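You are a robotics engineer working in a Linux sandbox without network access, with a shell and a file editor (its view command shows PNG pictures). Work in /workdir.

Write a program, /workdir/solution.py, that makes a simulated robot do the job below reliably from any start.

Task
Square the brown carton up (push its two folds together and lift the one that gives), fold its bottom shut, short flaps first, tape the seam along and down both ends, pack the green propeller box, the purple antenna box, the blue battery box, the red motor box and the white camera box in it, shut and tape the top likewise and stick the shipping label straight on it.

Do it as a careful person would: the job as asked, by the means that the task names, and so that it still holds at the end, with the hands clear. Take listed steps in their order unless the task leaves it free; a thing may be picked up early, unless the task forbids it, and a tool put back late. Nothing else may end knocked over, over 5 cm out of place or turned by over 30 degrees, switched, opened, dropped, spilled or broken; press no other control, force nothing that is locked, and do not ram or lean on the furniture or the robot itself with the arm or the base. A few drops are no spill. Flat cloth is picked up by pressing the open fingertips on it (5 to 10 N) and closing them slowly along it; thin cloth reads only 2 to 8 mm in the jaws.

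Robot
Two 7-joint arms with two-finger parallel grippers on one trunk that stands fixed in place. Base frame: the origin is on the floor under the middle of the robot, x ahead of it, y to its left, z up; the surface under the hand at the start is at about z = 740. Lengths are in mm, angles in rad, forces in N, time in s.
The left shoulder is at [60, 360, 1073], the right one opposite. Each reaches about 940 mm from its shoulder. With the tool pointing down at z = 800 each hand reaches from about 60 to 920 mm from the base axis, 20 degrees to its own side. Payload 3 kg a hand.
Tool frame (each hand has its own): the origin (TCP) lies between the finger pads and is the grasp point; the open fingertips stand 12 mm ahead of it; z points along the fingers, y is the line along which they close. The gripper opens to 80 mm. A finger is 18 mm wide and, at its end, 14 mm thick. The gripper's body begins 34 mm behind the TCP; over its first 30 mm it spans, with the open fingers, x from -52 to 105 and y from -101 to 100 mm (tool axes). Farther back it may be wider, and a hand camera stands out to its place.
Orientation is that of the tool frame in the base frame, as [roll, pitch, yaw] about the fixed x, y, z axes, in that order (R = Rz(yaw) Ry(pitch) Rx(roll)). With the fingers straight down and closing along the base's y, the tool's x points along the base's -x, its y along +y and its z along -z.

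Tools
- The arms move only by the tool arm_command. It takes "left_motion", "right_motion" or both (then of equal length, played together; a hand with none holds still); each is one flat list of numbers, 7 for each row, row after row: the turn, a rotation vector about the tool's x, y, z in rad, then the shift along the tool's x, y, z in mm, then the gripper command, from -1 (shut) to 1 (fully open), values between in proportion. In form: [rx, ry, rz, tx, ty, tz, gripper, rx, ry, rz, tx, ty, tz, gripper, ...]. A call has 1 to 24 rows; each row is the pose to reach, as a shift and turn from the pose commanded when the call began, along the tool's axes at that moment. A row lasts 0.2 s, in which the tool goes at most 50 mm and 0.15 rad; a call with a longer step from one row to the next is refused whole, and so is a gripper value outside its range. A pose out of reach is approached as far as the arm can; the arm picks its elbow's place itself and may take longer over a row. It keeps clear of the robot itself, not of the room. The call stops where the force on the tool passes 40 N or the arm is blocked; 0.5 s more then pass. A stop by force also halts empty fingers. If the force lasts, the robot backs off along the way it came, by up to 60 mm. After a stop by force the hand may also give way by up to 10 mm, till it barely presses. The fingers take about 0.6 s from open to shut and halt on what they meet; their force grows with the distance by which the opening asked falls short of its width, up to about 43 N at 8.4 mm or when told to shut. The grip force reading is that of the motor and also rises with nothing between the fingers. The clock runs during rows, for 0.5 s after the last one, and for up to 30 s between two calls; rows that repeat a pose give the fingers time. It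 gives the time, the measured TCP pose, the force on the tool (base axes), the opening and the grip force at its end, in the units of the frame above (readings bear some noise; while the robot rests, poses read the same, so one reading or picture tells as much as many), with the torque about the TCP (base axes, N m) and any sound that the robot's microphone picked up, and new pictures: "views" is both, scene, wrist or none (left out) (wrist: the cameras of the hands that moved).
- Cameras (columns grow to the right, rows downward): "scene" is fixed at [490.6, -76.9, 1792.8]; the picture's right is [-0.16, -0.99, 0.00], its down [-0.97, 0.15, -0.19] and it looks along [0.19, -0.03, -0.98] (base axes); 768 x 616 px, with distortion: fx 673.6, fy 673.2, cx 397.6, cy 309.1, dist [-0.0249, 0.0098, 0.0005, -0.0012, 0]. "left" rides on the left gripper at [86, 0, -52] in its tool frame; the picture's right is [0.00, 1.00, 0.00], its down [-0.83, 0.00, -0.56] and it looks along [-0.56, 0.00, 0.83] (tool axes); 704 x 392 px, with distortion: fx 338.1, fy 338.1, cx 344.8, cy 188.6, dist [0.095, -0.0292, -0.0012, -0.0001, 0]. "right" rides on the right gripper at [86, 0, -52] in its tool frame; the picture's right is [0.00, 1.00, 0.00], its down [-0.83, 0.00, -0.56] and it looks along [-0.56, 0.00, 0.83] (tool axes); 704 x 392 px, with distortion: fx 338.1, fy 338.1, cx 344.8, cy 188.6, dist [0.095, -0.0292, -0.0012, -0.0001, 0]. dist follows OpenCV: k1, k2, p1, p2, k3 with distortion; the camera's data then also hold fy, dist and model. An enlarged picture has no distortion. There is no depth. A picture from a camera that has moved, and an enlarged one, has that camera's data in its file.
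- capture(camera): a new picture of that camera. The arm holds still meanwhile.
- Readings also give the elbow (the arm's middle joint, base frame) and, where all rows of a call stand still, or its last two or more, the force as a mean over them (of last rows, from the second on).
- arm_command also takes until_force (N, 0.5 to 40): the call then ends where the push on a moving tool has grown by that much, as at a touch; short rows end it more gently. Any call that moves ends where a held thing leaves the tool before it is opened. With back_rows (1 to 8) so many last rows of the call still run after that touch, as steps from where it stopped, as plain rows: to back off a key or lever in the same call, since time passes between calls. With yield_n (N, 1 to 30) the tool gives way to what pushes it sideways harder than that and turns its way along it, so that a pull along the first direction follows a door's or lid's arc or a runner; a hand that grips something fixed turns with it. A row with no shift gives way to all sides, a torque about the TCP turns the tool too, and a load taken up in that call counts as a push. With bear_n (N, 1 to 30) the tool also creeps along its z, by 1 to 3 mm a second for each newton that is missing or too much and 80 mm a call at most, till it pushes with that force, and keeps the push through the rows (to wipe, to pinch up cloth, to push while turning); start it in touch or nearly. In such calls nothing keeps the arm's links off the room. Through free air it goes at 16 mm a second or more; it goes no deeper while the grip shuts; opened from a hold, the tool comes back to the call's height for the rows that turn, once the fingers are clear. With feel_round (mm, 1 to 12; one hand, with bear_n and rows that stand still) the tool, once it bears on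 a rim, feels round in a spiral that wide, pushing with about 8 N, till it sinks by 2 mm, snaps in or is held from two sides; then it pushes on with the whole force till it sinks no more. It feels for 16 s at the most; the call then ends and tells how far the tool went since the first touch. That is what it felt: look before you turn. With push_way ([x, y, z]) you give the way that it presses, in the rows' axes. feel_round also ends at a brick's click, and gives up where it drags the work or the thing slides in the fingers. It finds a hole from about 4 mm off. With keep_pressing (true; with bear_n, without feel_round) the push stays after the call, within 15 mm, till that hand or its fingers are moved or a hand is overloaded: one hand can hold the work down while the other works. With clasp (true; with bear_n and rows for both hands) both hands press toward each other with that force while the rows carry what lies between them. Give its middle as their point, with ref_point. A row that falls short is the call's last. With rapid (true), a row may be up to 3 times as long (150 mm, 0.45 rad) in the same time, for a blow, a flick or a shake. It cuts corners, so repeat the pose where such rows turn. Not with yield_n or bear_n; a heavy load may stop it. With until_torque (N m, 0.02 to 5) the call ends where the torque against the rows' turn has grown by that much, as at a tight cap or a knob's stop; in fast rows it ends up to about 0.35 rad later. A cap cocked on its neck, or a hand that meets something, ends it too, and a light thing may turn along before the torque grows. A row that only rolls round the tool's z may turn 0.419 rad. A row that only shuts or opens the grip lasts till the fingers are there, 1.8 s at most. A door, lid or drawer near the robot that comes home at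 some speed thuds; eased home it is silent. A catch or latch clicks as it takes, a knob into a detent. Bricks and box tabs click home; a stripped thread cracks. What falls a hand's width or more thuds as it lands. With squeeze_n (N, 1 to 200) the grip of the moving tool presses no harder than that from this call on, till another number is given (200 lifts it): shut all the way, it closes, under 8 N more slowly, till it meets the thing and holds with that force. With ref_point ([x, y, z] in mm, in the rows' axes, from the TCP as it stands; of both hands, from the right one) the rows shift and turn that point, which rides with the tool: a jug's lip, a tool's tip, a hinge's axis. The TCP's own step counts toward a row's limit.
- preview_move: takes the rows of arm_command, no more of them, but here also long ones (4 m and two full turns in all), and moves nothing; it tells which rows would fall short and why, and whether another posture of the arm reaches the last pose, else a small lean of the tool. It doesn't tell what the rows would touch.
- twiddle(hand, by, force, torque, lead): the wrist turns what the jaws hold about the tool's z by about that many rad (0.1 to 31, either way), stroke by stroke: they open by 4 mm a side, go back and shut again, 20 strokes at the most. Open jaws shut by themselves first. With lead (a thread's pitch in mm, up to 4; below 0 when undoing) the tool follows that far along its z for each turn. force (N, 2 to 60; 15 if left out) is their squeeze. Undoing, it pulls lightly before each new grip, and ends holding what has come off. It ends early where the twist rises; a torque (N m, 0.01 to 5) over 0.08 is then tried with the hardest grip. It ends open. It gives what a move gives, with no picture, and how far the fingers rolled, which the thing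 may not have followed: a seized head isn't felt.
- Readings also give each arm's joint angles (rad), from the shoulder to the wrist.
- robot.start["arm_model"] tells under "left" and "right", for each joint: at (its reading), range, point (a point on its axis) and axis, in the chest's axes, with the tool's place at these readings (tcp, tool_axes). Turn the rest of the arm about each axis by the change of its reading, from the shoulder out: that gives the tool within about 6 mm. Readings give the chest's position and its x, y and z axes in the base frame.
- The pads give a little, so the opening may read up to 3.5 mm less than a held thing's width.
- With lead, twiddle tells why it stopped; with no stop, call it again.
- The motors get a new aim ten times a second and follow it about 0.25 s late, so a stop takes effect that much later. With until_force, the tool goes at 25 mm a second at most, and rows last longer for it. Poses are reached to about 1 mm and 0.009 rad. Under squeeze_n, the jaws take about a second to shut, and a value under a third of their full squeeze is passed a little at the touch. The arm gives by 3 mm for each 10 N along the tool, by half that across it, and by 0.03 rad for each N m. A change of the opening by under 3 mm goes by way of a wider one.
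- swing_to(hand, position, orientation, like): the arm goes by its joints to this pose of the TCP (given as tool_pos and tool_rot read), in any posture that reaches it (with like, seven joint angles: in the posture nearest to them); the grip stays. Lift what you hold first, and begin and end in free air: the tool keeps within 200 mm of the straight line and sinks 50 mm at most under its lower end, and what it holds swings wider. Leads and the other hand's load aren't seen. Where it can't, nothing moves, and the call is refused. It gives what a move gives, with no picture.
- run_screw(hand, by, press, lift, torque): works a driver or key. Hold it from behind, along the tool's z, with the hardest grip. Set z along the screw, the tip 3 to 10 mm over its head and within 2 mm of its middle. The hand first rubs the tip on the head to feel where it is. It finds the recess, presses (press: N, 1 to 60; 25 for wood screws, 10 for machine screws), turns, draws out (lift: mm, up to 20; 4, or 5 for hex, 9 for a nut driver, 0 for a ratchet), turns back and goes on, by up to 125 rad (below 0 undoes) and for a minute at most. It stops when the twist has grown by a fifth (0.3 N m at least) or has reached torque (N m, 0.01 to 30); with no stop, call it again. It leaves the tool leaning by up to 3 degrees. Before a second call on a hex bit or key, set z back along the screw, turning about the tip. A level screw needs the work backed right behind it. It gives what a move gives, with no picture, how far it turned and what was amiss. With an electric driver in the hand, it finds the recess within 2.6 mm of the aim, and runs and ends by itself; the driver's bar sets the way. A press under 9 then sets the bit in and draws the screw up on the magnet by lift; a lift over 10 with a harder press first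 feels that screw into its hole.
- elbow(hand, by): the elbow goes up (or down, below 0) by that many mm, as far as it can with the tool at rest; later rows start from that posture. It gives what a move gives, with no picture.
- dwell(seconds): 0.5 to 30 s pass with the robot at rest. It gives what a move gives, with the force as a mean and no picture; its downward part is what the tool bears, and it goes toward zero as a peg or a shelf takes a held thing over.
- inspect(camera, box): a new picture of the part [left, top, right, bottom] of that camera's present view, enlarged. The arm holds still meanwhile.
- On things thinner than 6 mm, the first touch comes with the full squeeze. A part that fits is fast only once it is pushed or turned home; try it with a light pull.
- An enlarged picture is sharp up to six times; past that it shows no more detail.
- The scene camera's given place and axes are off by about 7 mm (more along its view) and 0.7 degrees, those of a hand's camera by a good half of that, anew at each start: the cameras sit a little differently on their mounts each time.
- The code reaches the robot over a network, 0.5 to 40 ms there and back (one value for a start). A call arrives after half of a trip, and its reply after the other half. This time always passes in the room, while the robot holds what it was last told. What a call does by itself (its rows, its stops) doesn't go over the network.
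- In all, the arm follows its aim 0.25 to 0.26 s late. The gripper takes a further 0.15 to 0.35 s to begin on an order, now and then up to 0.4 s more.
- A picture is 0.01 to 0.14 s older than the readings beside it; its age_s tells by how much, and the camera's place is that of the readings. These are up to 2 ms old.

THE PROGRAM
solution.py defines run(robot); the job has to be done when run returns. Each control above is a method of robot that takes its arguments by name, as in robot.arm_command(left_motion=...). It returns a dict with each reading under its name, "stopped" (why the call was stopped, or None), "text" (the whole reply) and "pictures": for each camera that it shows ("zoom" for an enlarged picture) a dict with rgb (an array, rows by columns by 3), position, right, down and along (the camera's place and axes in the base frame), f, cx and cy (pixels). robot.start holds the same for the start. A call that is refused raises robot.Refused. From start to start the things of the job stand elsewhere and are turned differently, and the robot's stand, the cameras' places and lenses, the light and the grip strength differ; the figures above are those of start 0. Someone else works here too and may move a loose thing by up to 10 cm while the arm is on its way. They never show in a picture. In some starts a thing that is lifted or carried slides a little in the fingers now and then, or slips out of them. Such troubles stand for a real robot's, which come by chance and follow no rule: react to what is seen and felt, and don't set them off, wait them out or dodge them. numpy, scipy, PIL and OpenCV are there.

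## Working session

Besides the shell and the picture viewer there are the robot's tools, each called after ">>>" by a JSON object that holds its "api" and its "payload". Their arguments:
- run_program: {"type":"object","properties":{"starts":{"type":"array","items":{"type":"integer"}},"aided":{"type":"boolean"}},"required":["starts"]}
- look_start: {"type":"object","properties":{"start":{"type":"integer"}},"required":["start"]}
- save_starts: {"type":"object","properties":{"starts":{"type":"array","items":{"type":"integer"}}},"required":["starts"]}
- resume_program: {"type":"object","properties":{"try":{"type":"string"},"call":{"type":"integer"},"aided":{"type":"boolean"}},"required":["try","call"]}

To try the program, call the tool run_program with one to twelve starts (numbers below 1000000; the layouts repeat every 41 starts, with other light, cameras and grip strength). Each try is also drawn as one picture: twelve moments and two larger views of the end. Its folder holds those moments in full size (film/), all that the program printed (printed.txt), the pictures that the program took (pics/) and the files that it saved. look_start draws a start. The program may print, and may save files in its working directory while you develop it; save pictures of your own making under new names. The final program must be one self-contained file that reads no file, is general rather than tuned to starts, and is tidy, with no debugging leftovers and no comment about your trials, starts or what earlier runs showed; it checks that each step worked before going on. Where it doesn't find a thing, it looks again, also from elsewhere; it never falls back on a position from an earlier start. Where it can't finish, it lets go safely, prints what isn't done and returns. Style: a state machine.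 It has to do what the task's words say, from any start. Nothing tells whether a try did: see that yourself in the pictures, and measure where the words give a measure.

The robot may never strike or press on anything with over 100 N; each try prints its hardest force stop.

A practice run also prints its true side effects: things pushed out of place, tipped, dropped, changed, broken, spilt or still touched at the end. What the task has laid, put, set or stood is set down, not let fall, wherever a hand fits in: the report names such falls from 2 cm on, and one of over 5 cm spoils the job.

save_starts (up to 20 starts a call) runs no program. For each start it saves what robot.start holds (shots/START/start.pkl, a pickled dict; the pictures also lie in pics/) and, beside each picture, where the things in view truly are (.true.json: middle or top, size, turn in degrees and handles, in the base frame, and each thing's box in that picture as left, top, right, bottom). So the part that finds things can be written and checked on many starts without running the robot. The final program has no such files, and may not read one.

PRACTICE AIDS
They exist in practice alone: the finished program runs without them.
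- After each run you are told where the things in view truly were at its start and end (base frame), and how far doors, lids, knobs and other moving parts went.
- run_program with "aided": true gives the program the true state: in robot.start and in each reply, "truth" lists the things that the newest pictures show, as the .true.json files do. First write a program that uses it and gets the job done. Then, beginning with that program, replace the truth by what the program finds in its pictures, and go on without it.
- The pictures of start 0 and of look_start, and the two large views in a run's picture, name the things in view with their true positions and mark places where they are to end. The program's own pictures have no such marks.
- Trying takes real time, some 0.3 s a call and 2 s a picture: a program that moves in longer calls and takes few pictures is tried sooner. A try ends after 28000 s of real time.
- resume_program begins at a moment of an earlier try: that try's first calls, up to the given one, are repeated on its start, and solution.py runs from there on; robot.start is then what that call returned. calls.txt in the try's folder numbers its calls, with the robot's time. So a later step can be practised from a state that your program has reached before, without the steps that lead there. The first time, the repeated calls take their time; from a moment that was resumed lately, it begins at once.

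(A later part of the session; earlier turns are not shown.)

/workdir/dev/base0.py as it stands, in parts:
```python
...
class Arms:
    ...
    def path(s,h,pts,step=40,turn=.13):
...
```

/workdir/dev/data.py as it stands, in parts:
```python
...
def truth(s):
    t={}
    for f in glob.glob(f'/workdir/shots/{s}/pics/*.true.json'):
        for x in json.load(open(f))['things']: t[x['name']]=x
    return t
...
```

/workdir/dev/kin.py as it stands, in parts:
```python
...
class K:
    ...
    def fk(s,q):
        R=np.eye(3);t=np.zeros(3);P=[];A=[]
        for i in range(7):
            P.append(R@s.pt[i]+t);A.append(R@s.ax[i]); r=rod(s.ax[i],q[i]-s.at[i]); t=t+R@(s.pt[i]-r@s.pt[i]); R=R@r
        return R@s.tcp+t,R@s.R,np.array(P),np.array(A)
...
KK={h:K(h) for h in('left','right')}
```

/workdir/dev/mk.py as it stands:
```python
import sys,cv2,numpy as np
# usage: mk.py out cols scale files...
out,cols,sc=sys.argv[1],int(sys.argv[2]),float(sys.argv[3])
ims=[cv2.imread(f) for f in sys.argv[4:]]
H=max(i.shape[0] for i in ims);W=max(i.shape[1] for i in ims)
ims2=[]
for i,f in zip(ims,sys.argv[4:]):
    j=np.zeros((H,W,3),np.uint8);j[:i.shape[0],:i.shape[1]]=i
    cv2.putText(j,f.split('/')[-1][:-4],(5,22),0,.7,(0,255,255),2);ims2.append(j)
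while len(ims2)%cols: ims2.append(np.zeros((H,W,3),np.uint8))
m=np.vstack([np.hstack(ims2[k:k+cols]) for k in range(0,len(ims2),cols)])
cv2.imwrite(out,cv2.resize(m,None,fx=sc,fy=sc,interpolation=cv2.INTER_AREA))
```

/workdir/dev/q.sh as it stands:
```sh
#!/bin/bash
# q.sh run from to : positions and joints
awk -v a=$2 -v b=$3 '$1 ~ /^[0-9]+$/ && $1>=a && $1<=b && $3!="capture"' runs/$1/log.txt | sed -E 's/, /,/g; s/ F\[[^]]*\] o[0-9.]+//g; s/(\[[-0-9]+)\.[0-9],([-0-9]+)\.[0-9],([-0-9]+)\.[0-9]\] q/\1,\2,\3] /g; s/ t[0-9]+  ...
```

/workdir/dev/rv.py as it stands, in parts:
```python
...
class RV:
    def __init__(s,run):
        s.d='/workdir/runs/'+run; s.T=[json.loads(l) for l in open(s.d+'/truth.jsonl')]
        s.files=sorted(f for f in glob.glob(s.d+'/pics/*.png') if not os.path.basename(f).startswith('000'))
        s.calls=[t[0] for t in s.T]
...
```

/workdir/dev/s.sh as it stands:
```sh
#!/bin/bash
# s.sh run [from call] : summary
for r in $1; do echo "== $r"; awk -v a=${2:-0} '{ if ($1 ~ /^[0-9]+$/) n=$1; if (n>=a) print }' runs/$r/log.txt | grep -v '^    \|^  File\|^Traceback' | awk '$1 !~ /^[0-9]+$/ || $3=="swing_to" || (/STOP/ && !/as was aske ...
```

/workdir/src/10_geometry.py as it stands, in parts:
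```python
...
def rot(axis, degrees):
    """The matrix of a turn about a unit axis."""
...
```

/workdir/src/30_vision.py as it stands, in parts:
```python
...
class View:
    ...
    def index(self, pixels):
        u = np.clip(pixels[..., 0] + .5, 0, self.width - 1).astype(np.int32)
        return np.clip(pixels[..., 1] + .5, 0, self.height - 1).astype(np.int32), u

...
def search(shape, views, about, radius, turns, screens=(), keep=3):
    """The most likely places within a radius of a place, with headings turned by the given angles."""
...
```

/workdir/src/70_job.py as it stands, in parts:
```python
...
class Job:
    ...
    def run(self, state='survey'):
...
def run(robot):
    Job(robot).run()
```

```bash
cd /workdir; cat /tmp/mock_all.txt | awk '/^L/{l=$2;next}{print l,$0}' | cut -c1-130 | head -40; bash dev/s.sh "053_start3 053_start10 053_start17 053_start0" 100 | cut -c1-330
```

```text
1   REACH left -28 strain 0.04 slide:288>locate_carton:85>pictures_from:61>travel:58>travel:137
1   REACH left -2 strain 0.29 slide:298>travel:58>travel:133>rise:109
6   REACH right -2 strain 0.19 tape:452
7   REACH right -43 strain 2.24 tape:452
7   REACH right -33 strain 1.75 tape:452
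8   REACH right -20 strain 1.16 tape:452
8   REACH right -10 strain 0.67 tape:452
12   REACH left -22 strain 0.05 slide:288>locate_carton:85>pictures_from:61>travel:58>travel:137
12   REACH left -0 strain 0.23 slide:298>travel:58>travel:133>rise:109
12   REACH right 2 strain 0.12 tape:452
14   REACH right -15 strain 0.95 tape:452
14   REACH right -5 strain 0.46 tape:452
20   REACH right -4 strain 0.40 tape:452
29   REACH right -37 strain 2.06 tape:452
29   REACH right 2 strain 0.09 put_gun:481>set_down:150>travel:58>travel:137
29   REACH right -28 strain 1.56 tape:452
32   REACH right -33 strain 1.85 tape:452
32   REACH right -23 strain 1.37 tape:452
34   REACH right -14 strain 0.90 tape:452
34   REACH right -3 strain 0.38 tape:452
== 053_start3
FIT inv [490.1,-219.6,113.8] [94,92,0,0] sk1 ev 0.55 cpu 2 true y-66 t90 mid[488.5,-219.5] bw=91.8 lbf=92.7 lw=88.2 rbf=94.2 rw=88.2
@turn 106 t 201; FIT inv [493.5,-215.9,25.7] [94,92,0,0] sk4 ev 0.55 cpu 2 true y-155 t90 mid[491.5,-215.5] bw=92.6 lbf=92.6 lw=87.4 rbf=94.2 rw=87.4
@turn 117 t 221; @fold_longs 117 t 221; @take_gun 129 t 250; @tape 137 t 264; @put_gun 163 t 319; @check_tape 168 t 330; FIT inv [496.6,-214.7,26.6] [-34,58,95,77] sk4 ev 0.46 cpu 2 true y-154 t90 mid[496,-215] bbf=90.3 bw=92.6 fbf=90.4 lbf=92.6 lw=87.4 rbf=94.1 rw=87.4
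tape_cover 0.90
tape_cover 1.00
tape_cover 1.00
tape_cover 1.00
@flip 173 t 340; TROUBLE flip Trouble('the left hand fell 101 mm short')
@assess 187 t 367; TROUBLE assess Trouble('the left hand fell 163 mm short')
<run_path>.Trouble: the left hand fell 163 mm short


== 053_start10
@tape 105 t 206; @put_gun 131 t 260; @check_tape 137 t 272; FIT inv [518.3,-91.9,33.1] [94,60,94,76] sk4 ev 0.50 cpu 2 true y-148 t90 mid[519,-91] bbf=90.3 bw=92.5 fbf=90.4 lbf=92.6 lw=87.5 rbf=93.5 rw=87.5
tape_cover 0.95
tape_cover 1.00
tape_cover 1.00
tape_cover 1.00
@flip 142 t 281; @assess 151 t 300; FIT upr [514,-95.9,31.2] [0,0,0,0] sk-1 ev 0.53 cpu 4 true y30 t90 mid[513.5,-95] bbf=90.2 bw=92.6 fbf=90.4 lbf=92.6 lw=87.4 rbf=93.5 rw=87.4
@spread 155 t 304; FIT upr [512.7,-96.4,31.3] [0,0,-71,-73] sk-1 ev 0.56 cpu 2 true y31 t90 mid[512.5,-95.5] bbf=90.2 btf=-71 bw=92.6 fbf=90.4 ftf=-72.8 lbf=92.6 lw=87.4 rbf=93.5 rw=87.4
@pack 165 t 324; FIT upr [512.3,-96.3,31.4] [1,0,-72,-71] sk-2 ev 0.56 cpu 2 true y31 t90 mid[512.5,-95.5] bbf=90.2 btf=-71 bw=92.6 fbf=90.4 ftf=-72.8 lbf=92.6 lw=87.4 rbf=90.1 rw=87.4
area_inside red 192
@pack 187 t 366; FIT upr [515.3,-97.4,31] [0,0,-70,96] sk-2 ev 0.56 cpu 2 true y31 t90 mid[514,-97] bbf=90.2 btf=-71 bw=92.6 fbf=90.3 ftf=-72.6 lbf=90.1 lw=87.4 rbf=90 rw=87.4
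area_inside green 2912
area_inside red 272
area_inside white 688
@pack 209 t 406; FIT upr [514.7,-97.9,30.8] [0,0,-70,95] sk-2 ev 0.57 cpu 1 true y31 t90 mid[514,-97] bbf=90.2 btf=-71 bw=92.6 fbf=90.3 ftf=-72.8 lbf=90.1 lw=87.4 rbf=90 rw=87.4
area_inside green 3024
area_inside purple 2304
area_inside red 192
area_inside white 976
@pack 229 t 439; FIT upr [514.3,-97.7,30.9] [0,0,-70,93] sk-2 ev 0.55 cpu 2 true y31 t90 mid[514,-97] bbf=90.2 btf=-71 bw=92.6 fbf=90.3 ftf=-72.8 lbf=90.1 lw=87.4 rbf=90 rw=87.4
area_inside green 2992
area_inside purple 384
area_inside blue 2512
area_inside red 384
area_inside white 1104
@pack 249 t 470; FIT upr [517.1,-100,30.5] [0,0,-71,93] sk-2 ev 0.56 cpu 2 true y30 t90 mid[516,-100] bbf=90.2 btf=-71 bw=92.6 fbf=90.3 ftf=-72.6 lbf=90.1 lw=87.4 rbf=89.9 rw=87.4
area_inside green 1600
area_inside purple 336
area_inside blue 2896
area_inside red 2240
area_inside white 1104
@fold_shorts 253 t 473; FIT upr [515.9,-99.9,30.4] [49,50,-71,-73] sk-2 ev 0.61 cpu 2 true y31 t90 mid[516,-99.5] bbf=90.2 btf=-71 bw=92.6 fbf=90.3 ftf=-72.6 lbf=89.9 ltf=48.5 lw=87.4 rbf=89.9 rtf=49.5 rw=87.4
@fold_longs 263 t 496; @take_gun 286 t 554; @tape 294 t 568; TROUBLE tape Trouble('the roller does not meet the carton')
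@fold_longs 341 t 649; FIT upr [498.7,-106.7,34.7] [87,83,47,47] sk-2 ev 0.47 cpu 2 true y34 t90 mid[499,-105.5] bbf=90.1 btf=90.3 bw=92.6 fbf=90 ftf=90.3 lbf=89.8 ltf=90 lw=87.4 rbf=89.9 rtf=90 rw=87.4
@take_gun 356 t 679; @tape 364 t 692; @put_gun 391 t 748; @check_tape 396 t 758; FIT upr [500.1,-106.6,35.3] [98,21,88,90] sk-2 ev 0.46 cpu 2 true y35 t90 mid[500.5,-106] bbf=90 btf=90.2 bw=92.6 fbf=90 ftf=90.3 lbf=89.7 ltf=90 lw=87.4 rbf=89.7 rtf=90 rw=87.4
tape_cover 0.90
tape_cover 1.00
tape_cover 1.00
tape_cover 1.00
@peel 402 t 769; @stick 413 t 789; @rub 425 t 814; FIT upr [499.8,-106.3,35] [84,88,82,47] sk-1 ev 0.50 cpu 2 true y35 t90 mid[499.5,-106] bbf=90 btf=90.2 bw=92.6 fbf=90.1 ftf=90.2 lbf=89.7 ltf=89.9 lw=87.4 rbf=89.7 rtf=89.9 rw=87.4
FIT upr [499.8,-106.6,34.9] [98,99,82,47] sk-1 ev 0.49 cpu 2 true y35 t90 mid[499.5,-106] bbf=90 btf=90.2 bw=92.6 fbf=90.1 ftf=90.2 lbf=89.7 ltf=89.9 lw=87.4 rbf=89.7 rtf=89.9 rw=87.4

== 053_start17
FIT inv [506.5,-111.6,30.3] [94,93,-1,0] sk2 ev 0.50 cpu 2 true y-150 t90 mid[507.5,-112] bw=92.6 lbf=92.3 lw=87.4 rbf=93.8 rw=87.4
@turn 101 t 179; @fold_longs 101 t 179; @take_gun 113 t 207; @tape 121 t 220; TROUBLE tape Trouble('the right hand fell 438 mm short')
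@fold_longs 134 t 241; FIT inv [507.4,-111.7,30.9] [90,-3,53,52] sk3 ev 0.51 cpu 2 true y-150 t90 mid[508,-111.5] bbf=52.5 bw=92.6 fbf=53.1 lbf=92.2 lw=87.4 rbf=93.7 rw=87.4
@take_gun 149 t 270; @tape 157 t 284; TROUBLE tape Trouble('the right hand fell 438 mm short')
<run_path>.Trouble: the right hand fell 438 mm short


== 053_start0
FIT inv [514.3,-110.4,31] [92,93,0,-1] sk3 ev 0.55 cpu 2 true y-150 t90 mid[514,-109] bw=92.6 lbf=93.4 lw=87.4 rbf=93.1 rw=87.4
@turn 101 t 190; @fold_longs 101 t 190; @take_gun 113 t 219; @tape 121 t 232; @put_gun 151 t 291; @check_tape 156 t 302; FIT inv [515.8,-109.6,31.3] [87,59,68,76] sk4 ev 0.47 cpu 2 true y-149 t90 mid[516.5,-109] bbf=90.3 btf=4.6 bw=92.5 fbf=90.4 lbf=93.3 lw=87.5 rbf=93 rw=87.5
tape_cover 0.90
tape_cover 0.73
tape_cover 1.00
tape_cover 1.00
@flip 161 t 311; @assess 171 t 332; FIT upr [510.8,-108.6,30.2] [-1,1,-2,1] sk-1 ev 0.52 cpu 4 true y30 t90 mid[512.5,-111] bbf=90.3 bw=92.6 fbf=90.4 lbf=91.8 lw=87.4 rbf=93 rw=87.4
@spread 175 t 336; TROUBLE spread Trouble('the left hand fell 28 mm short')
@spread 189 t 363; 190 t368 swing_to spread:1939>travel:1486>travel:1214>swing:1231 | L [499.6,339.7,1159.7] F[0.4,1,-0.4] o79.9
FIT upr [511.1,-109.4,30] [0,-1,-75,-74] sk-1 ev 0.57 cpu 2 true y30 t90 mid[512.5,-109] bbf=90.3 btf=-74.3 bw=92.6 fbf=90.3 ftf=-74 lbf=90.4 lw=87.4 rbf=93 rw=87.4
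@pack 200 t 388; FIT upr [511.2,-109.3,30.4] [1,-1,-75,-71] sk-2 ev 0.57 cpu 2 true y30 t90 mid[512.5,-109] bbf=90.3 btf=-74.3 bw=92.6 fbf=90.3 ftf=-74 lbf=90.4 lw=87.4 rbf=90.1 rw=87.4
area_inside red 576
MOVE green left False [508.1,98,778.4] [543.2,116.9,166.8] cpu 0.9
@pack 215 t 414; FIT upr [511.7,-114.5,30.2] [1,-1,-75,-69] sk-2 ev 0.56 cpu 2 true y30 t90 mid[512,-114] bbf=90.1 btf=-74.2 bw=92.6 fbf=90.3 ftf=-74 lbf=90.4 lw=87.4 rbf=90.1 rw=87.4
area_inside red 560
@pack 235 t 450; FIT upr [512.3,-114.8,30.1] [1,0,-74,-71] sk-2 ev 0.57 cpu 1 true y30 t90 mid[513,-114.5] bbf=90.1 btf=-74.3 bw=92.6 fbf=90.3 ftf=-73.7 lbf=90.4 lw=87.4 rbf=90 rw=87.4
area_inside green 3264
area_inside red 608
area_inside white 224
REC purple False [674.3,129.3,173.8] err [999] cpu 0.4 true ([746,121,753],-7,0)
@pack 247 t 472; FIT upr [512.5,-115.3,30.1] [1,-1,-74,-70] sk-2 ev 0.56 cpu 2 true y30 t90 mid[513,-114.5] bbf=90.1 btf=-74.3 bw=92.6 fbf=90.3 ftf=-73.7 lbf=90.4 lw=87.4 rbf=90 rw=87.4
area_inside green 3280
area_inside red 640
area_inside white 192
@pack 269 t 513; FIT upr [512.3,-114.9,29.9] [1,-1,-74,-70] sk-2 ev 0.55 cpu 2 true y30 t90 mid[513,-114.5] bbf=90.1 btf=-74.2 bw=92.6 fbf=90.3 ftf=-74 lbf=90.4 lw=87.4 rbf=90 rw=87.4
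area_inside green 3424
area_inside purple 2288
area_inside red 1104
area_inside white 496
@pack 291 t 554; FIT upr [512.1,-115.1,30] [1,-1,-74,-69] sk-2 ev 0.55 cpu 2 true y30 t90 mid[513,-114.5] bbf=90.1 btf=-74.2 bw=92.6 fbf=90.3 ftf=-74 lbf=90.4 lw=87.4 rbf=90 rw=87.4
area_inside green 3248
area_inside purple 480
area_inside blue 2864
area_inside red 1312
area_inside white 672
@fold_shorts 295 t 556; FIT upr [509.7,-116.5,29.6] [47,48,-75,-75] sk-2 ev 0.60 cpu 2 true y30 t90 mid[510.5,-116.5] bbf=90 btf=-74.2 bw=92.6 fbf=90.3 ftf=-73.9 lbf=90.4 ltf=46.6 lw=87.4 rbf=90 rtf=48 rw=87.4
@fold_longs 305 t 580; @take_gun 328 t 638; @tape 336 t 652; @put_gun 366 t 711; @check_tape 371 t 720; FIT upr [505.7,-119,32.5] [64,-40,89,76] sk-2 ev 0.42 cpu 2 true y32 t90 mid[506.5,-118.5] bbf=90 btf=90.2 bw=92.6 fbf=90.1 ftf=90.3 lbf=89.7 ltf=90 lw=87.4 rbf=90 rtf=90 rw=87.4
tape_cover 0.85
tape_cover 1.00
tape_cover 1.00
tape_cover 1.00
@peel 376 t 729; 378 t736 swing_to peel:1987>rest:1564>travel:1486>travel:1214>swing:1231 | R [500.7,-580.3,1159.6] F[0,-0.2,-0.3] o79.9
@stick 391 t 760; @rub 404 t 787; FIT upr [505,-121.2,32.4] [40,88,48,48] sk-2 ev 0.45 cpu 2 true y32 t90 mid[505.5,-120.5] bbf=90 btf=90.3 bw=92.6 fbf=90 ftf=90.2 lbf=89.7 ltf=90 lw=87.4 rbf=90 rtf=90 rw=87.4
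FIT upr [505.1,-121.7,32.4] [40,86,48,48] sk-2 ev 0.45 cpu 2 true y32 t90 mid[505.5,-121] bbf=90 btf=90.2 bw=92.6 fbf=90 ftf=90.2 lbf=89.7 ltf=89.9 lw=87.4 rbf=90 rtf=89.9 rw=87.4
```

View /workdir/runs/053_start10/film.png

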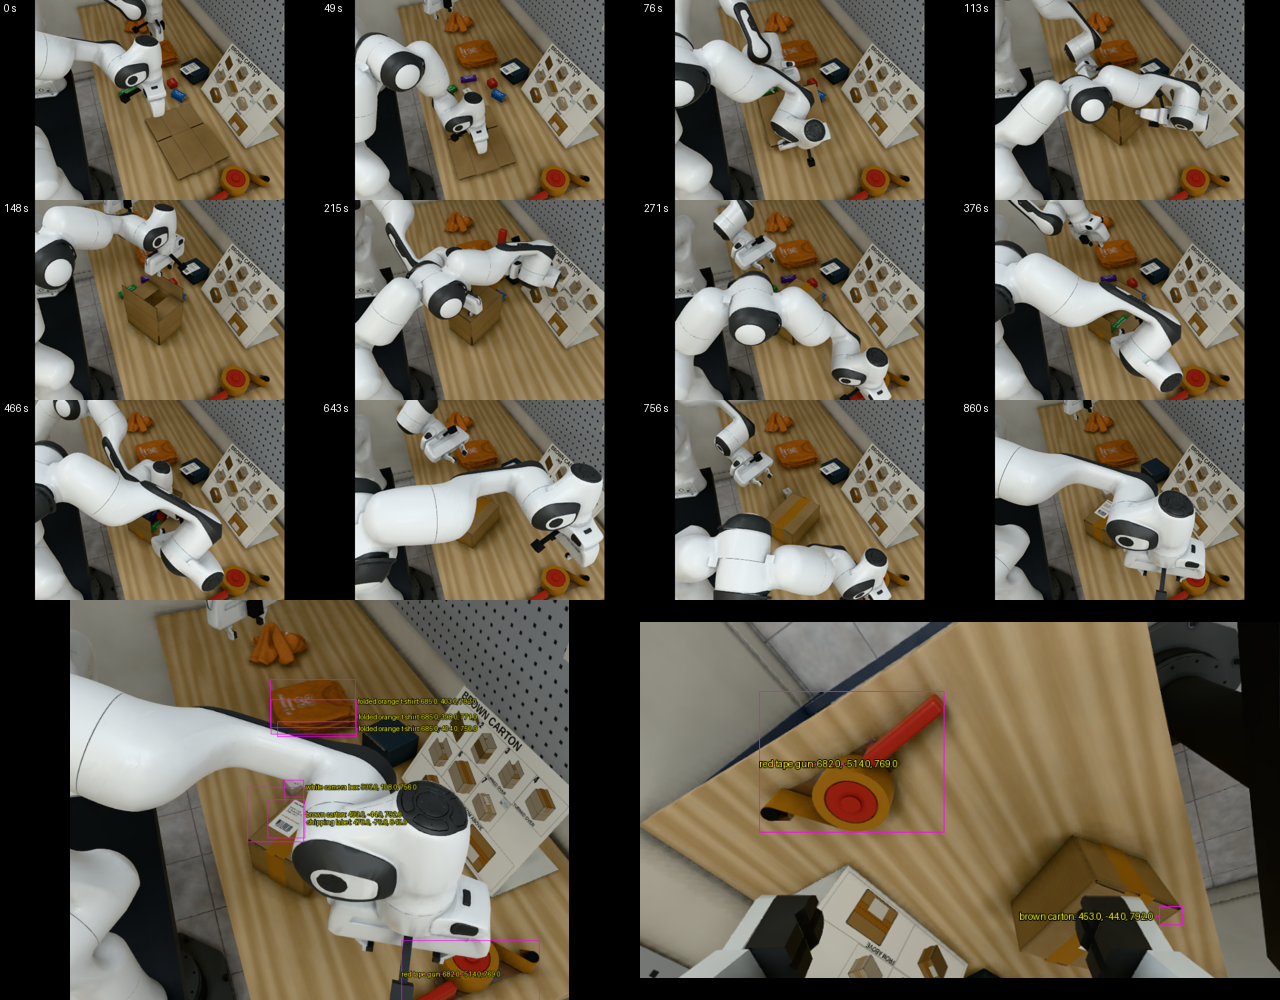

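```bash
cd /workdir; export OMP_NUM_THREADS=1; sed -n '/^def area_inside/,$p' src/30_vision.py | head -60; cat > dev/pic.py <<'EOF'
"""pic.py out cols scale run:call ..."""
import sys,json,glob,os,subprocess
fs=[]
for a in sys.argv[4:]:
    if ':' in a: run,cs=a.split(':')
    else: cs=a
    d='/workdir/runs/'+run; calls=[json.loads(l)[0] for l in open(d+'/truth.jsonl')]
    files=sorted((f for f in glob.glob(d+'/pics/*.png') if not os.path.basename(f).startswith('000')),key=lambda f:int(os.path.basename(f).split('_')[0]))
    files=files[len(files)-len(calls):]
    fs.append(files[calls.index(int(cs))])
subprocess.run(['python','/workdir/dev/mk.py',*sys.argv[1:4],*fs])
EOF
grep "capture pack" runs/053_start10/log.txt | awk '{print $1,$NF}' | tr '\n' ' '; grep "capture pack" runs/053_start0/log.txt | awk '{print $1,$NF}' | tr '\n' ' '
```

```text
def area_inside(view, colour, place):
    """How many square mm of a colour lie in the upright carton."""
    floor = np.array([(x, y, TABLE + 45) for x in range(-96, 97, 4) for y in range(-68, 69, 4)], float)
    return 16 * np.sum(view.colour_at(colour, place.all(floor)) > .5)


def tape_cover(view, place, points):
    """The share of these points on the carton's middle plane whose colour differs from the card's on both sides."""
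    middle, *sides = (view.tones_at(place.all(points + y * Y))[:2] for y in (0, -42, 42))
    return np.mean(np.min([np.linalg.norm(middle - side, axis=0) for side in sides], axis=0) > .1)


class Eyes:
    """Takes pictures and keeps what is known of the cameras: their true mounting and the table's colour in each."""

    def __init__(self, robot, arms):
        self.robot, self.arms = robot, arms
        self.mounts = {hand: (np.eye(3), np.zeros(3)) for hand in HANDS}
        self.wood = {}
        self.given = {}             # each camera's stated place and axes, in its tool's frame
        for hand in HANDS:
            view, tool = View(robot.start['pictures'][hand]), arms.pose(hand)
            self.given[hand] = (view.eye - tool.point) @ tool.axes, tool.axes.T @ view.axes

    def capture(self, hand):
        view = View(self.robot.capture(camera=hand)['pictures'][hand])
        eye, axes = self.given[hand]
        tool = view.axes @ np.linalg.inv(axes)
        view.tool = view.eye - tool @ eye, tool, self.arms.opening(hand)
        return view

    def look(self, hand):
        view = self.capture(hand)
        origin, axes, opening = view.tool
        view.wood = self.wood.get(hand, view.wood)
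        view.remount(*self.mounts[hand])
        view.cover([block.carried(origin, axes) for block in finger_blocks(opening)])
        return view

    def mount(self, hand):
        """Correct a hand camera's place by its view of the open fingers. Tells whether they were seen well."""
        view = self.capture(hand)
        origin, axes, _ = view.tool
        shift, roll, evidence = calibrate(view, *view.tool)
        if evidence > .35:
            eye, turn = (view.eye - origin) @ axes, rot(view.axes[:, 2] @ axes, roll)
            self.mounts[hand] = turn, shift + eye - turn @ eye
        return evidence > .35

    def trim(self, hand, views, shape, place):
        """Correct the camera's remaining tilt, in these views too: the last two must agree on a flat thing's place."""
        fits = [refine(lambda: shape, [view], place) for view in views[-2:]]
        if min(fit.edges for fit in fits) < .4 or min(fit.seen for fit in fits) < .45:
            return
        point = place(z=TABLE + 10)
        drifts = []
        for view in views[-2:]:
            moves = np.cross(view.axes.T[:2], point - view.tool[0])
            ray = point - view.eye
            drifts.append((moves - np.outer(moves[:, 2], ray / ray[2]))[:, :2].T)
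168 left 169 right 173 left 182 left 183 right 190 left 191 right 195 left 204 left 205 right 212 left 213 right 216 left 224 left 225 right 232 left 233 right 236 left 244 left 245 right 252 left 253 right 203 left 204 right 209 left 215 left 218 left 219 right 222 left 230 left 231 right 238 left 239 right 243 left 247 left 250 left 251 right 255 left 264 left 265 right 272 left 273 right 277 left 286 left 287 right 294 left 295 right 
```

```bash
cd /workdir; python dev/pic.py /tmp/a.png 3 .66 053_start10:168 190 212 232 252 253 053_start0:203 272 294
```

```text
(no output)
```

View /tmp/a.png

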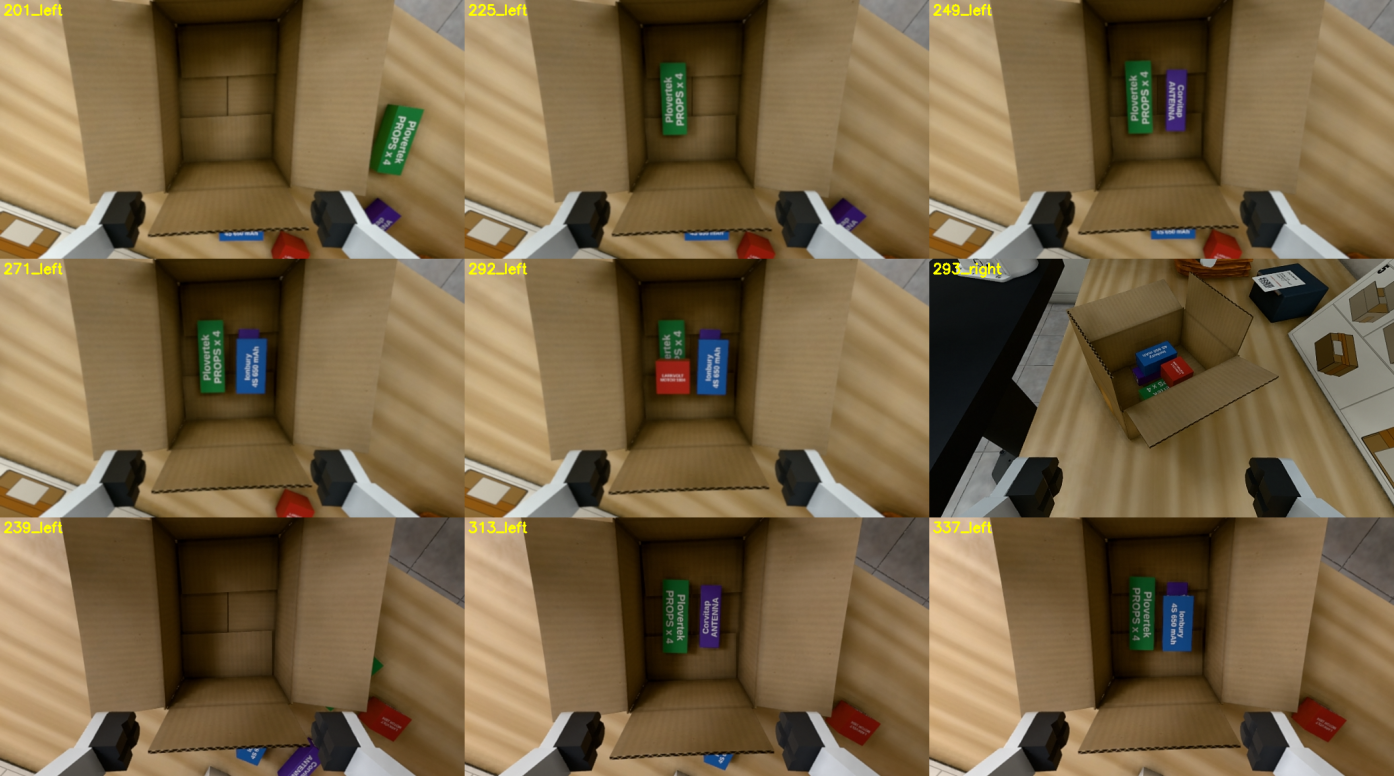

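```bash
cd /workdir; grep -h " elbow " runs/053_*/log.txt | cut -c1-420 | head -3; grep -c " elbow " runs/053_*/log.txt; for a in "053_start3 174 188" "053_start0 162 181" "053_start10 143 152"; do set -- $a; echo $1; bash dev/q.sh $1 $2 $3; done; grep -h "^18[0-2] " runs/053_start3/log.txt | sed 's/.*TEXT//' | cut -c1-400
```

```text
82 t152 elbow fold_shorts:1782>travel:1486>travel:1220 | L [423.3, 49.4, 1038.4] F[-0.4, 0.4, 0.1] o79.8 q[-0.1, -0.29, 0.77, 2.41, 0.3, 0.89, 1.0] TEXT time: 152.4 left_tool_pos: [423.3, 49.4, 1038.4] left_tool_rot: [-3.054, 0.0, -2.62] left_contact_force: [-0.4, 0.4, 0.1] left_torque: [0.01, -0.02, 0.0] left_opening: 79.8 left_grasp_force: 0.2 left_joint angles: [-0.096, -0.29, 0.773, 2.407, 0.305, 0.887, 1.0] left
164 t318 elbow flip:1932>carry:1619>travel:1486>travel:1220 | R [595.6, -239.5, 960.0] F[0.3, -0.5, 0.2] o59.4 q[0.29, 0.51, -0.4, 1.8, 0.92, 1.7, -2.54] TEXT time: 318.1 left_tool_pos: [436.5, 20.2, 962.6] left_tool_rot: [3.136, 1.012, 2.116] left_contact_force: [-0.3, -0.7, 0.0] left_torque: [0.0, 0.02, -0.02] left_opening: 60.0 left_grasp_force: 0.0 left_joint angles: [0.038, -0.063, 0.696, 2.538, 2.473, 0.435, -2
178 t345 elbow spread:1939>travel:1486>travel:1220 | L [482.6, -58.2, 1003.0] F[0.1, -0.4, 1.1] o40.5 q[-1.7, -0.13, 2.57, 2.26, 1.68, 0.17, 1.4] TEXT time: 345.1 left_tool_pos: [482.6, -58.2, 1003.0] left_tool_rot: [3.136, -0.79, -1.04] left_contact_force: [0.1, -0.4, 1.1] left_torque: [-0.01, -0.01, -0.02] left_opening: 40.5 left_grasp_force: 0.0 left_joint angles: [-1.695, -0.131, 2.566, 2.26, 1.679, 0.173, 1.395]
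runs/053_start0/log.txt:6
runs/053_start10/log.txt:5
runs/053_start17/log.txt:2
runs/053_start3/log.txt:2
053_start3
174 flip | L [598,-62,1111] [0.11,0.39,0.54,1.57,0.24,1.13,-1.39] | R [391,-367,1109] [0.26,-0.86,-0.44,2.72,0.11,1.1,-1.33]
175 flip | L [424,-80,959] [-0.02,0.22,0.9,2.27,2.74,0.27,-3.02] | R [568,-350,963] [0.49,0.59,-0.87,1.86,0.97,1.88,-2.73]
176 elbow flip:1932>carry:1619>travel:1486>travel:1220 | R [567,-350,963] [0.25,0.47,-0.56,1.87,0.85,1.76,-2.66] TEXT time: 349.2 left_tool_pos: [425.1,-80.8,95
177 flip | L [441,-104,851] [0.38,0.49,0.46,2.16,2.81,0.44,-3.18] | R [549,-326,850] [0.25,0.64,-0.5,1.95,0.94,1.61,-2.8]
178 flip | L [446,-114,850] [0.43,0.5,0.43,2.13,2.81,0.43,-3.17] | R [547,-313,852] [0.27,0.62,-0.49,1.97,0.96,1.59,-2.79]
179 flip | L [455,-130,852] [0.5,0.53,0.37,2.06,2.78,0.4,-3.12] | R [538,-297,852] [0.3,0.58,-0.48,2.02,0.97,1.55,-2.78]
180 flip | L [452,-132,926] [-0.37,0.94,1.17,2.26,2.86,0.79,-1.45] | R [531,-298,927] [0.4,0.67,-0.74,2.0,1.23,2.06,-0.31] TEXT time: 358.2 left_tool_pos: [452.
181 flip | L [453,-131,926] [-0.35,0.88,1.15,2.26,2.85,0.77,-1.33] | R [529,-298,928] [0.44,0.65,-0.78,2.02,1.22,2.02,-0.18] TEXT time: 358.9 left_tool_pos: [45
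182 let_go | L [455,-129,910] [-0.33,0.9,1.11,2.26,2.83,0.81,-1.33] | R [535,-295,912] [0.42,0.69,-0.75,1.99,1.22,2.02,-0.19] STOP stopped in row 5 (left hand):
183 let_go | R [543,-320,928] [0.37,0.69,-0.76,1.94,1.19,2.06,-0.17]
184 let_go | L [442,-107,922] [-0.41,0.84,1.16,2.35,2.83,0.82,-1.31]
185 let_go | R [544,-320,928] [0.37,0.69,-0.76,1.94,1.19,2.06,-0.17]
186 let_go | L [441,-108,922] [-0.41,0.84,1.16,2.35,2.83,0.82,-1.31]
187 let_go | L [442,-107,941] [-0.43,0.78,1.2,2.36,2.86,0.8,-1.27] | R [543,-320,973] [0.4,0.59,-0.79,1.96,1.16,2.07,-0.1] TEXT time: 366.6 left_tool_pos: [442.
188 assess | L [442,-107,947] [-0.4,0.7,1.18,2.36,2.85,0.8,-1.18] | R [544,-321,1006] [0.42,0.52,-0.82,1.96,1.15,2.09,-0.05] TEXT time: 367.4 left_tool_pos: [44
053_start0
162 flip | L [603,50,1109] [0.1,0.18,0.33,1.8,0.42,1.12,-1.57] | R [422,-270,1110] [0.38,-0.7,-0.27,2.66,0.27,1.0,-1.3]
163 flip | L [436,20,962] [0.04,-0.06,0.7,2.54,2.48,0.44,-2.65] | R [596,-239,960] [0.43,0.55,-0.57,1.79,0.98,1.75,-2.58]
164 elbow flip:1932>carry:1619>travel:1486>travel:1220 | R [595,-239,960] [0.29,0.51,-0.4,1.8,0.92,1.7,-2.54] TEXT time: 318.1 left_tool_pos: [436.5,20.2,962.6]
165 flip | L [452,-4,849] [0.09,0.38,0.58,2.39,2.71,0.54,-3.15] | R [580,-214,852] [0.29,0.66,-0.32,1.84,0.98,1.53,-2.66]
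166 flip | L [457,-14,852] [0.12,0.39,0.57,2.35,2.74,0.51,-3.17] | R [573,-205,851] [0.3,0.64,-0.31,1.87,0.98,1.51,-2.66]
167 flip | L [467,-30,853] [0.15,0.42,0.56,2.29,2.75,0.47,-3.17] | R [564,-190,851] [0.32,0.62,-0.3,1.92,1.0,1.47,-2.66]
168 flip | L [468,-29,925] [-0.48,0.51,1.12,2.48,2.85,0.83,-0.87] | R [560,-189,927] [0.41,0.62,-0.52,1.93,1.27,1.88,-0.04]
169 flip | L [467,-29,825] [-0.28,0.74,0.88,2.32,2.7,0.66,-0.42] | R [559,-191,825] [0.48,0.81,-0.53,1.83,1.21,1.74,0.38]
170 flip | L [468,-28,818] [-0.27,0.75,0.86,2.31,2.7,0.67,-0.42] | R [560,-190,820] [0.47,0.82,-0.52,1.83,1.22,1.74,0.37]
171 flip | L [443,14,847] [-0.45,0.6,0.97,2.49,2.66,0.7,-0.34] | R [586,-234,845] [0.39,0.84,-0.55,1.72,1.15,1.83,0.4]
172 assess | L [445,14,1039] [-1.28,0.44,1.97,2.47,2.7,0.26,-0.08] | R [586,-234,1040] [0.46,0.49,-0.65,1.76,1.07,1.97,0.66]
173 assess | L [512,146,1023] [-1.44,0.64,1.65,2.48,0.96,0.71,0.96] | R [511,-364,1022] [0.39,0.13,-0.83,2.29,1.09,1.66,0.64]
176 spread | L [512,145,1039] [-1.49,0.63,1.71,2.48,0.96,0.72,1.0] | R [512,-364,1039] [0.4,0.09,-0.83,2.29,1.07,1.65,0.68]
177 spread | L [482,-59,1002] [-1.2,-0.23,2.04,2.27,1.72,0.29,1.43] | R [538,-158,1001] [0.75,0.2,-0.62,2.09,0.84,1.38,0.78]
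178 elbow spread:1939>travel:1486>travel:1220 | L [482,-58,1003] [-1.7,-0.13,2.57,2.26,1.68,0.17,1.4] TEXT time: 345.1 left_tool_pos: [482.6,-58.2,1003.0] left_
179 spread | L [480,-61,950] [-1.55,-0.3,2.4,2.23,1.96,0.28,1.19] | R [538,-157,951] [0.73,0.29,-0.59,2.11,0.91,1.33,0.69]
180 spread | L [480,-59,919] [-1.55,-0.38,2.38,2.22,2.1,0.36,1.08] | R [538,-158,919] [0.71,0.36,-0.57,2.11,0.95,1.31,0.64]
181 spread | L [439,13,858] [-1.52,-0.36,2.3,2.44,2.37,0.5,0.75] | R [582,-228,859] [0.54,0.59,-0.56,1.94,0.97,1.39,0.49]
053_start10
143 flip | L [602,66,1109] [0.54,0.15,-0.17,1.83,0.5,1.15,-1.62] | R [427,-255,1110] [0.29,-0.65,-0.15,2.64,0.36,1.01,-1.36]
144 flip | L [434,37,962] [0.58,-0.08,0.13,2.57,2.51,0.43,-2.69] | R [602,-220,963] [0.32,0.54,-0.4,1.74,0.92,1.71,-2.54]
145 flip | L [449,10,850] [0.58,0.28,0.11,2.45,2.7,0.61,-2.97] | R [585,-195,852] [0.35,0.69,-0.36,1.8,1.0,1.56,-2.66]
146 flip | L [457,2,851] [0.58,0.3,0.11,2.41,2.7,0.59,-2.96] | R [579,-185,851] [0.37,0.68,-0.35,1.82,1.0,1.55,-2.65]
147 flip | L [467,-13,851] [0.6,0.34,0.11,2.35,2.7,0.56,-2.96] | R [569,-170,850] [0.39,0.65,-0.34,1.86,1.02,1.51,-2.64]
148 flip | L [467,-15,926] [0.27,0.2,0.4,2.53,2.85,0.94,-0.48] | R [561,-174,925] [0.45,0.63,-0.52,1.92,1.3,1.87,-0.02]
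149 flip | L [467,-14,826] [0.26,0.46,0.36,2.4,2.66,0.83,0.0] | R [560,-175,824] [0.51,0.83,-0.54,1.82,1.24,1.75,0.39]
150 flip | L [467,-13,818] [0.26,0.48,0.36,2.39,2.66,0.85,-0.01] | R [561,-175,818] [0.5,0.84,-0.54,1.81,1.24,1.75,0.39]
151 flip | L [442,29,848] [0.21,0.31,0.37,2.57,2.61,0.88,0.05] | R [585,-218,846] [0.44,0.85,-0.58,1.73,1.19,1.84,0.41]
152 assess | L [443,31,1039] [0.26,-0.27,0.42,2.61,2.34,0.57,0.68] | R [585,-219,1039] [0.51,0.49,-0.68,1.77,1.09,1.96,0.66]
 time: 358.2 left_tool_pos: [452.9, -132.0, 926.3] left_tool_rot: [-1.738, -0.81, -2.47] left_contact_force: [-4.5, 10.9, -0.6] left_torque: [-0.25, 0.12, 0.01] left_opening: 60.3 left_grasp_force: 0.6 left_joint angles: [-0.372, 0.935, 1.171, 2.264, 2.855, 0.787, -1.454] left_elbow: [340.1, 389.5, 1234.3] left hand out of reach,
 time: 358.9 left_tool_pos: [453.4, -131.0, 926.7] left_tool_rot: [-1.777, -0.873, -2.445] left_contact_force: [-4.3, 9.3, 0.2] left_torque: [-0.27, -0.04, 0.23] left_opening: 59.6 left_grasp_force: 0.0 left_joint angles: [-0.351, 0.881, 1.15, 2.26, 2.854, 0.77, -1.328] left_elbow: [336.5, 379.9, 1247.5] left hand out of reach, a
182 t360  let_go:1655>unclasp:1638 | L [455.0, -129.2, 910.9] F[-0.3, 0.7, -0.1] o59.6 q[-0.33, 0.9, 1.11, 2.26, 2.83, 0.81, -1.33] | R [535.0, -295.7, 912.9] F[0.3, -0.3, -0.7] o60.2 q[0.42, 0.69, -0.75, 1.99, 1.22, 2.02, -0.19] STOP stopped in row 5 (left hand): the force on the tool changed by as much as was asked; the commanded pose now li
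```

```bash
cd /workdir; cat > dev/tp.py <<'EOF'
"""tape log in the carton frame: tp.py run"""
import sys,re,json
import numpy as np
from scipy.spatial.transform import Rotation
exec(open('/workdir/dev/kin.py').read())
run=sys.argv[1]; which=int(sys.argv[2]) if len(sys.argv)>2 else None
S=[x for x in map(json.loads,open(f'/workdir/runs/{run}/states.jsonl'))]
L=open(f'/workdir/runs/{run}/log.txt').read().splitlines(); k=-1
for i,s in enumerate(S):
    if s[1]!='tape': continue
    k+=1
    if which is not None and k!=which: continue
    m=re.search(r"attitude='(\w+)', place=Place\(x=np.float64\(([-\d.]+)\), y=np.float64\(([-\d.]+)\), yaw=np.float64\(([-\d.]+)",s[2]); att=m[1]; c=np.array([float(m[2]),float(m[3]),740+52.3+(126.2 if att=='inverted' else 52.2)]); W=rot(Z,float(m[4]))
    end=S[i+1][0] if i+1<len(S) else 9999; print('--',att,c[:2].round(1)); out=[]
    for l in L:
        w=l.split()
        if w and w[0].isdigit() and s[0]<int(w[0])<=end and 'let_go' not in l:
            m=re.search(r'\| R (\[.*?\]) F(\[.*?\]) o([\d.]+) q(\[.*?\])',l); lf=re.search(r'\(l F(\[.*?\])',l)
            if not m: out.append('[L]'); continue
            p,F,o,q=map(eval,m.groups()); R=KK['right'].fk(q)[1]; r=(p+R@[-182,-33.4,0]-c)@W; F=(np.array(F)+[0,0,4.3])@W; n=-R[:,0]@W
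            out.append('%s:(%.0f,%.0f|%.0f) F%.0f,%.0f o%.0f L%.0f'%(w[0],r[0],r[2],np.degrees(np.arctan2(-n[0],-n[2])),F[0],F[2],o,eval(lf[1])[2] if lf else 0))
    print('; '.join(out))
EOF
python dev/tp.py 053_start10; python dev/tp.py 053_start0;  python dev/tp.py 053_start3
```

```text
-- inverted [514.4 -95. ]
106:(137,-62|10) F-0,1 o22 L13; 107:(131,-66|10) F-0,-0 o22 L13; 108:(122,-66|9) F4,0 o22 L13; 109:(121,-37|9) F3,-1 o22 L13; 110:(122,-12|8) F5,0 o22 L13; 111:(104,11|2) F1,8 o22 L12; 112:(103,11|2) F3,7 o22 L12; 113:(68,11|3) F0,9 o22 L12; 114:(35,11|3) F1,9 o22 L12; 115:(5,11|3) F1,9 o22 L13; [L]; [L]; [L]; 119:(-25,11|-14) F-0,8 o22 L19; 120:(-47,11|-29) F1,7 o22 L18; 121:(-75,10|-40) F1,5 o22 L20; 122:(-101,10|-50) F-1,5 o22 L19; 123:(-131,-11|-50) F1,1 o22 L20; 124:(-123,-15|-49) F-2,0 o22 L19; 125:(-122,-17|-49) F-4,-0 o22 L20; 126:(-122,-41|-49) F-5,0 o22 L20; 127:(-122,-67|-48) F-5,1 o22 L20; 128:(-127,-64|-27) F-15,10 o22 L18; 129:(-149,-63|-29) F-0,0 o22 L18; 130:(-60,58|0) F-0,2 o22 L19; [L]
-- upright [515.9 -99.9]
295:(139,-63|9) F0,0 o22 L14; 296:(129,-65|10) F1,1 o22 L14; 297:(117,-64|11) F-1,0 o22 L13; 298:(115,-64|10) F0,0 o22 L14; 299:(113,-65|10) F-0,0 o22 L14; 300:(110,-64|10) F-0,1 o22 L14; 301:(107,-64|11) F0,-1 o22 L14; 302:(108,-65|10) F-1,0 o22 L14; 303:(103,-64|10) F2,-0 o22 L14; 304:(103,-65|10) F3,-0 o22 L14; 305:(103,-36|9) F5,-0 o22 L15; 306:(104,-9|9) F4,0 o22 L15; 307:(89,12|2) F1,6 o22 L14; 308:(83,12|3) F1,7 o22 L13; 309:(52,12|3) F1,8 o22 L14; 310:(19,12|3) F1,9 o22 L14; 311:(5,12|3) F1,10 o22 L14; [L]; [L]; [L]; 315:(-22,11|-14) F1,9 o22 L18; 316:(-48,11|-27) F0,4 o22 L20; 317:(-47,11|-28) F-2,11 o22 L20; 318:(-73,11|-40) F-1,7 o22 L19; 319:(-100,11|-50) F-0,4 o22 L20; 320:(-125,-4|-51) F-1,12 o24 L19; 321:(-115,-6|-51) F-1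,13 o24 L18; 322:(-112,-6|-52) F-1,13 o24 L18; 323:(-110,-6|-52) F-0,12 o24 L18; 324:(-107,-6|-52) F-1,12 o24 L18; 325:(-104,-6|-52) F-0,11 o24 L19; 326:(-103,-7|-51) F-1,11 o24 L18; 327:(-98,-5|-52) F-1,12 o24 L19; 328:(-97,-7|-52) F-0,13 o24 L19
-- upright [ 498.7 -106.7]
365:(140,-63|9) F-0,1 o22 L16; 366:(128,-65|11) F-0,1 o22 L16; 367:(122,-68|9) F3,1 o22 L16; 368:(120,-37|9) F4,0 o22 L16; 369:(121,-12|9) F5,-1 o22 L17; 370:(111,10|1) F6,8 o22 L17; 371:(108,11|1) F6,12 o22 L16; 372:(69,12|3) F1,8 o22 L16; 373:(37,12|3) F2,10 o22 L16; 374:(5,11|3) F1,9 o22 L16; [L]; [L]; [L]; 378:(-23,12|-14) F1,9 o22 L22; 379:(-49,12|-28) F1,8 o22 L22; 380:(-75,12|-40) F-1,4 o22 L23; 381:(-101,11|-50) F1,3 o22 L24; 382:(-131,-10|-50) F0,0 o22 L23; 383:(-123,-15|-49) F-0,0 o22 L23; 384:(-123,-17|-49) F-3,0 o22 L23; 385:(-123,-17|-48) F-5,1 o22 L22; 386:(-121,-41|-49) F-4,2 o22 L22; 387:(-122,-67|-48) F-2,0 o22 L23; 388:(-128,-62|-27) F-19,20 o23 L21; 389:(-152,-65|-28) F0,1 o22 L22; 390:(-59,60|-0) F-0,0 o22 L22; [L]
-- inverted [ 514.3 -110.4]
122:(138,-63|10) F1,0 o22 L13; 123:(129,-63|11) F0,1 o22 L13; 124:(121,-64|10) F3,1 o22 L14; 125:(121,-66|9) F4,0 o22 L13; 126:(118,-36|10) F4,0 o22 L14; 127:(120,-10|9) F4,0 o22 L14; 128:(103,11|2) F0,0 o22 L14; 129:(99,11|2) F0,0 o22 L14; 130:(99,10|2) F0,4 o22 L13; 131:(98,10|3) F1,10 o22 L14; 132:(67,10|3) F2,9 o22 L12; 133:(34,10|3) F1,11 o22 L13; 134:(3,9|3) F1,7 o22 L14; [L]; [L]; [L]; 138:(-25,9|-14) F1,10 o22 L23; 139:(-49,9|-28) F-0,6 o22 L24; 140:(-78,9|-40) F-2,6 o22 L24; 141:(-102,10|-50) F1,6 o22 L23; 142:(-134,-13|-49) F-1,0 o22 L23; 143:(-122,-11|-50) F-0,0 o22 L24; 144:(-122,-13|-49) F-1,1 o22 L24; 145:(-122,-14|-49) F-5,2 o22 L22; 146:(-123,-39|-48) F-4,2 o22 L23; 147:(-122,-65|-48) F-3,0 o22 L24; 148:(-128,-63|-27) F-17,13 o22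 L21; 149:(-151,-62|-29) F0,1 o22 L23; 150:(-59,59|0) F1,0 o22 L24; [L]
-- upright [ 509.7 -116.5]
337:(138,-64|9) F0,1 o22 L18; 338:(131,-65|10) F-0,0 o22 L18; 339:(119,-66|10) F2,1 o22 L18; 340:(116,-65|10) F0,0 o22 L18; 341:(114,-66|10) F1,0 o22 L18; 342:(113,-65|10) F3,0 o22 L17; 343:(114,-67|9) F4,1 o22 L19; 344:(114,-39|8) F5,-0 o22 L18; 345:(114,-12|9) F4,0 o22 L17; 346:(101,11|1) F2,7 o22 L17; 347:(92,12|2) F1,8 o22 L17; 348:(61,12|3) F1,12 o22 L18; 349:(28,12|3) F0,8 o22 L17; 350:(4,12|3) F1,9 o22 L18; [L]; [L]; [L]; 354:(-25,11|-14) F1,13 o22 L18; 355:(-49,12|-28) F2,5 o22 L19; 356:(-50,11|-28) F-1,10 o22 L18; 357:(-75,12|-40) F1,3 o22 L19; 358:(-101,11|-50) F1,7 o22 L18; 359:(-132,-10|-49) F-0,0 o22 L18; 360:(-128,-19|-48) F-8,2 o22 L18; 361:(-129,-42|-49) F-5,1 o22 L19; 362:(-129,-67|-49) F-4,-0 o22 L18; 363:(-133,-61|-28) F-19,17 o23 L17; 364:(-140,-63|-29) F0,0 o22 L18; 365:(-60,60|0) F0,-1 o22 L19; [L]
-- inverted [ 493.5 -215.9]
138:(139,-62|10) F0,-0 o22 L14; 139:(128,-65|10) F-0,0 o22 L13; 140:(118,-65|10) F3,0 o22 L12; 141:(118,-66|9) F4,0 o22 L12; 142:(119,-37|9) F4,0 o22 L12; 143:(116,-11|9) F4,0 o22 L14; 144:(101,11|2) F1,10 o22 L12; 145:(98,12|2) F2,8 o22 L11; 146:(67,11|2) F1,10 o22 L11; 147:(32,12|3) F0,10 o22 L12; 148:(4,11|3) F1,10 o22 L11; [L]; [L]; [L]; 152:(-26,11|-14) F-0,7 o22 L19; 153:(-49,11|-28) F1,7 o22 L20; 154:(-76,11|-40) F-0,4 o22 L19; 155:(-101,11|-50) F1,6 o22 L19; 156:(-131,-11|-50) F0,1 o22 L20; 157:(-125,-16|-49) F-4,1 o22 L19; 158:(-124,-41|-49) F-4,2 o22 L19; 159:(-124,-65|-49) F-3,1 o22 L19; 160:(-127,-62|-28) F-14,13 o23 L19; 161:(-147,-64|-29) F1,0 o23 L19; 162:(-61,59|0) F0,1 o22 L20; [L]
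```

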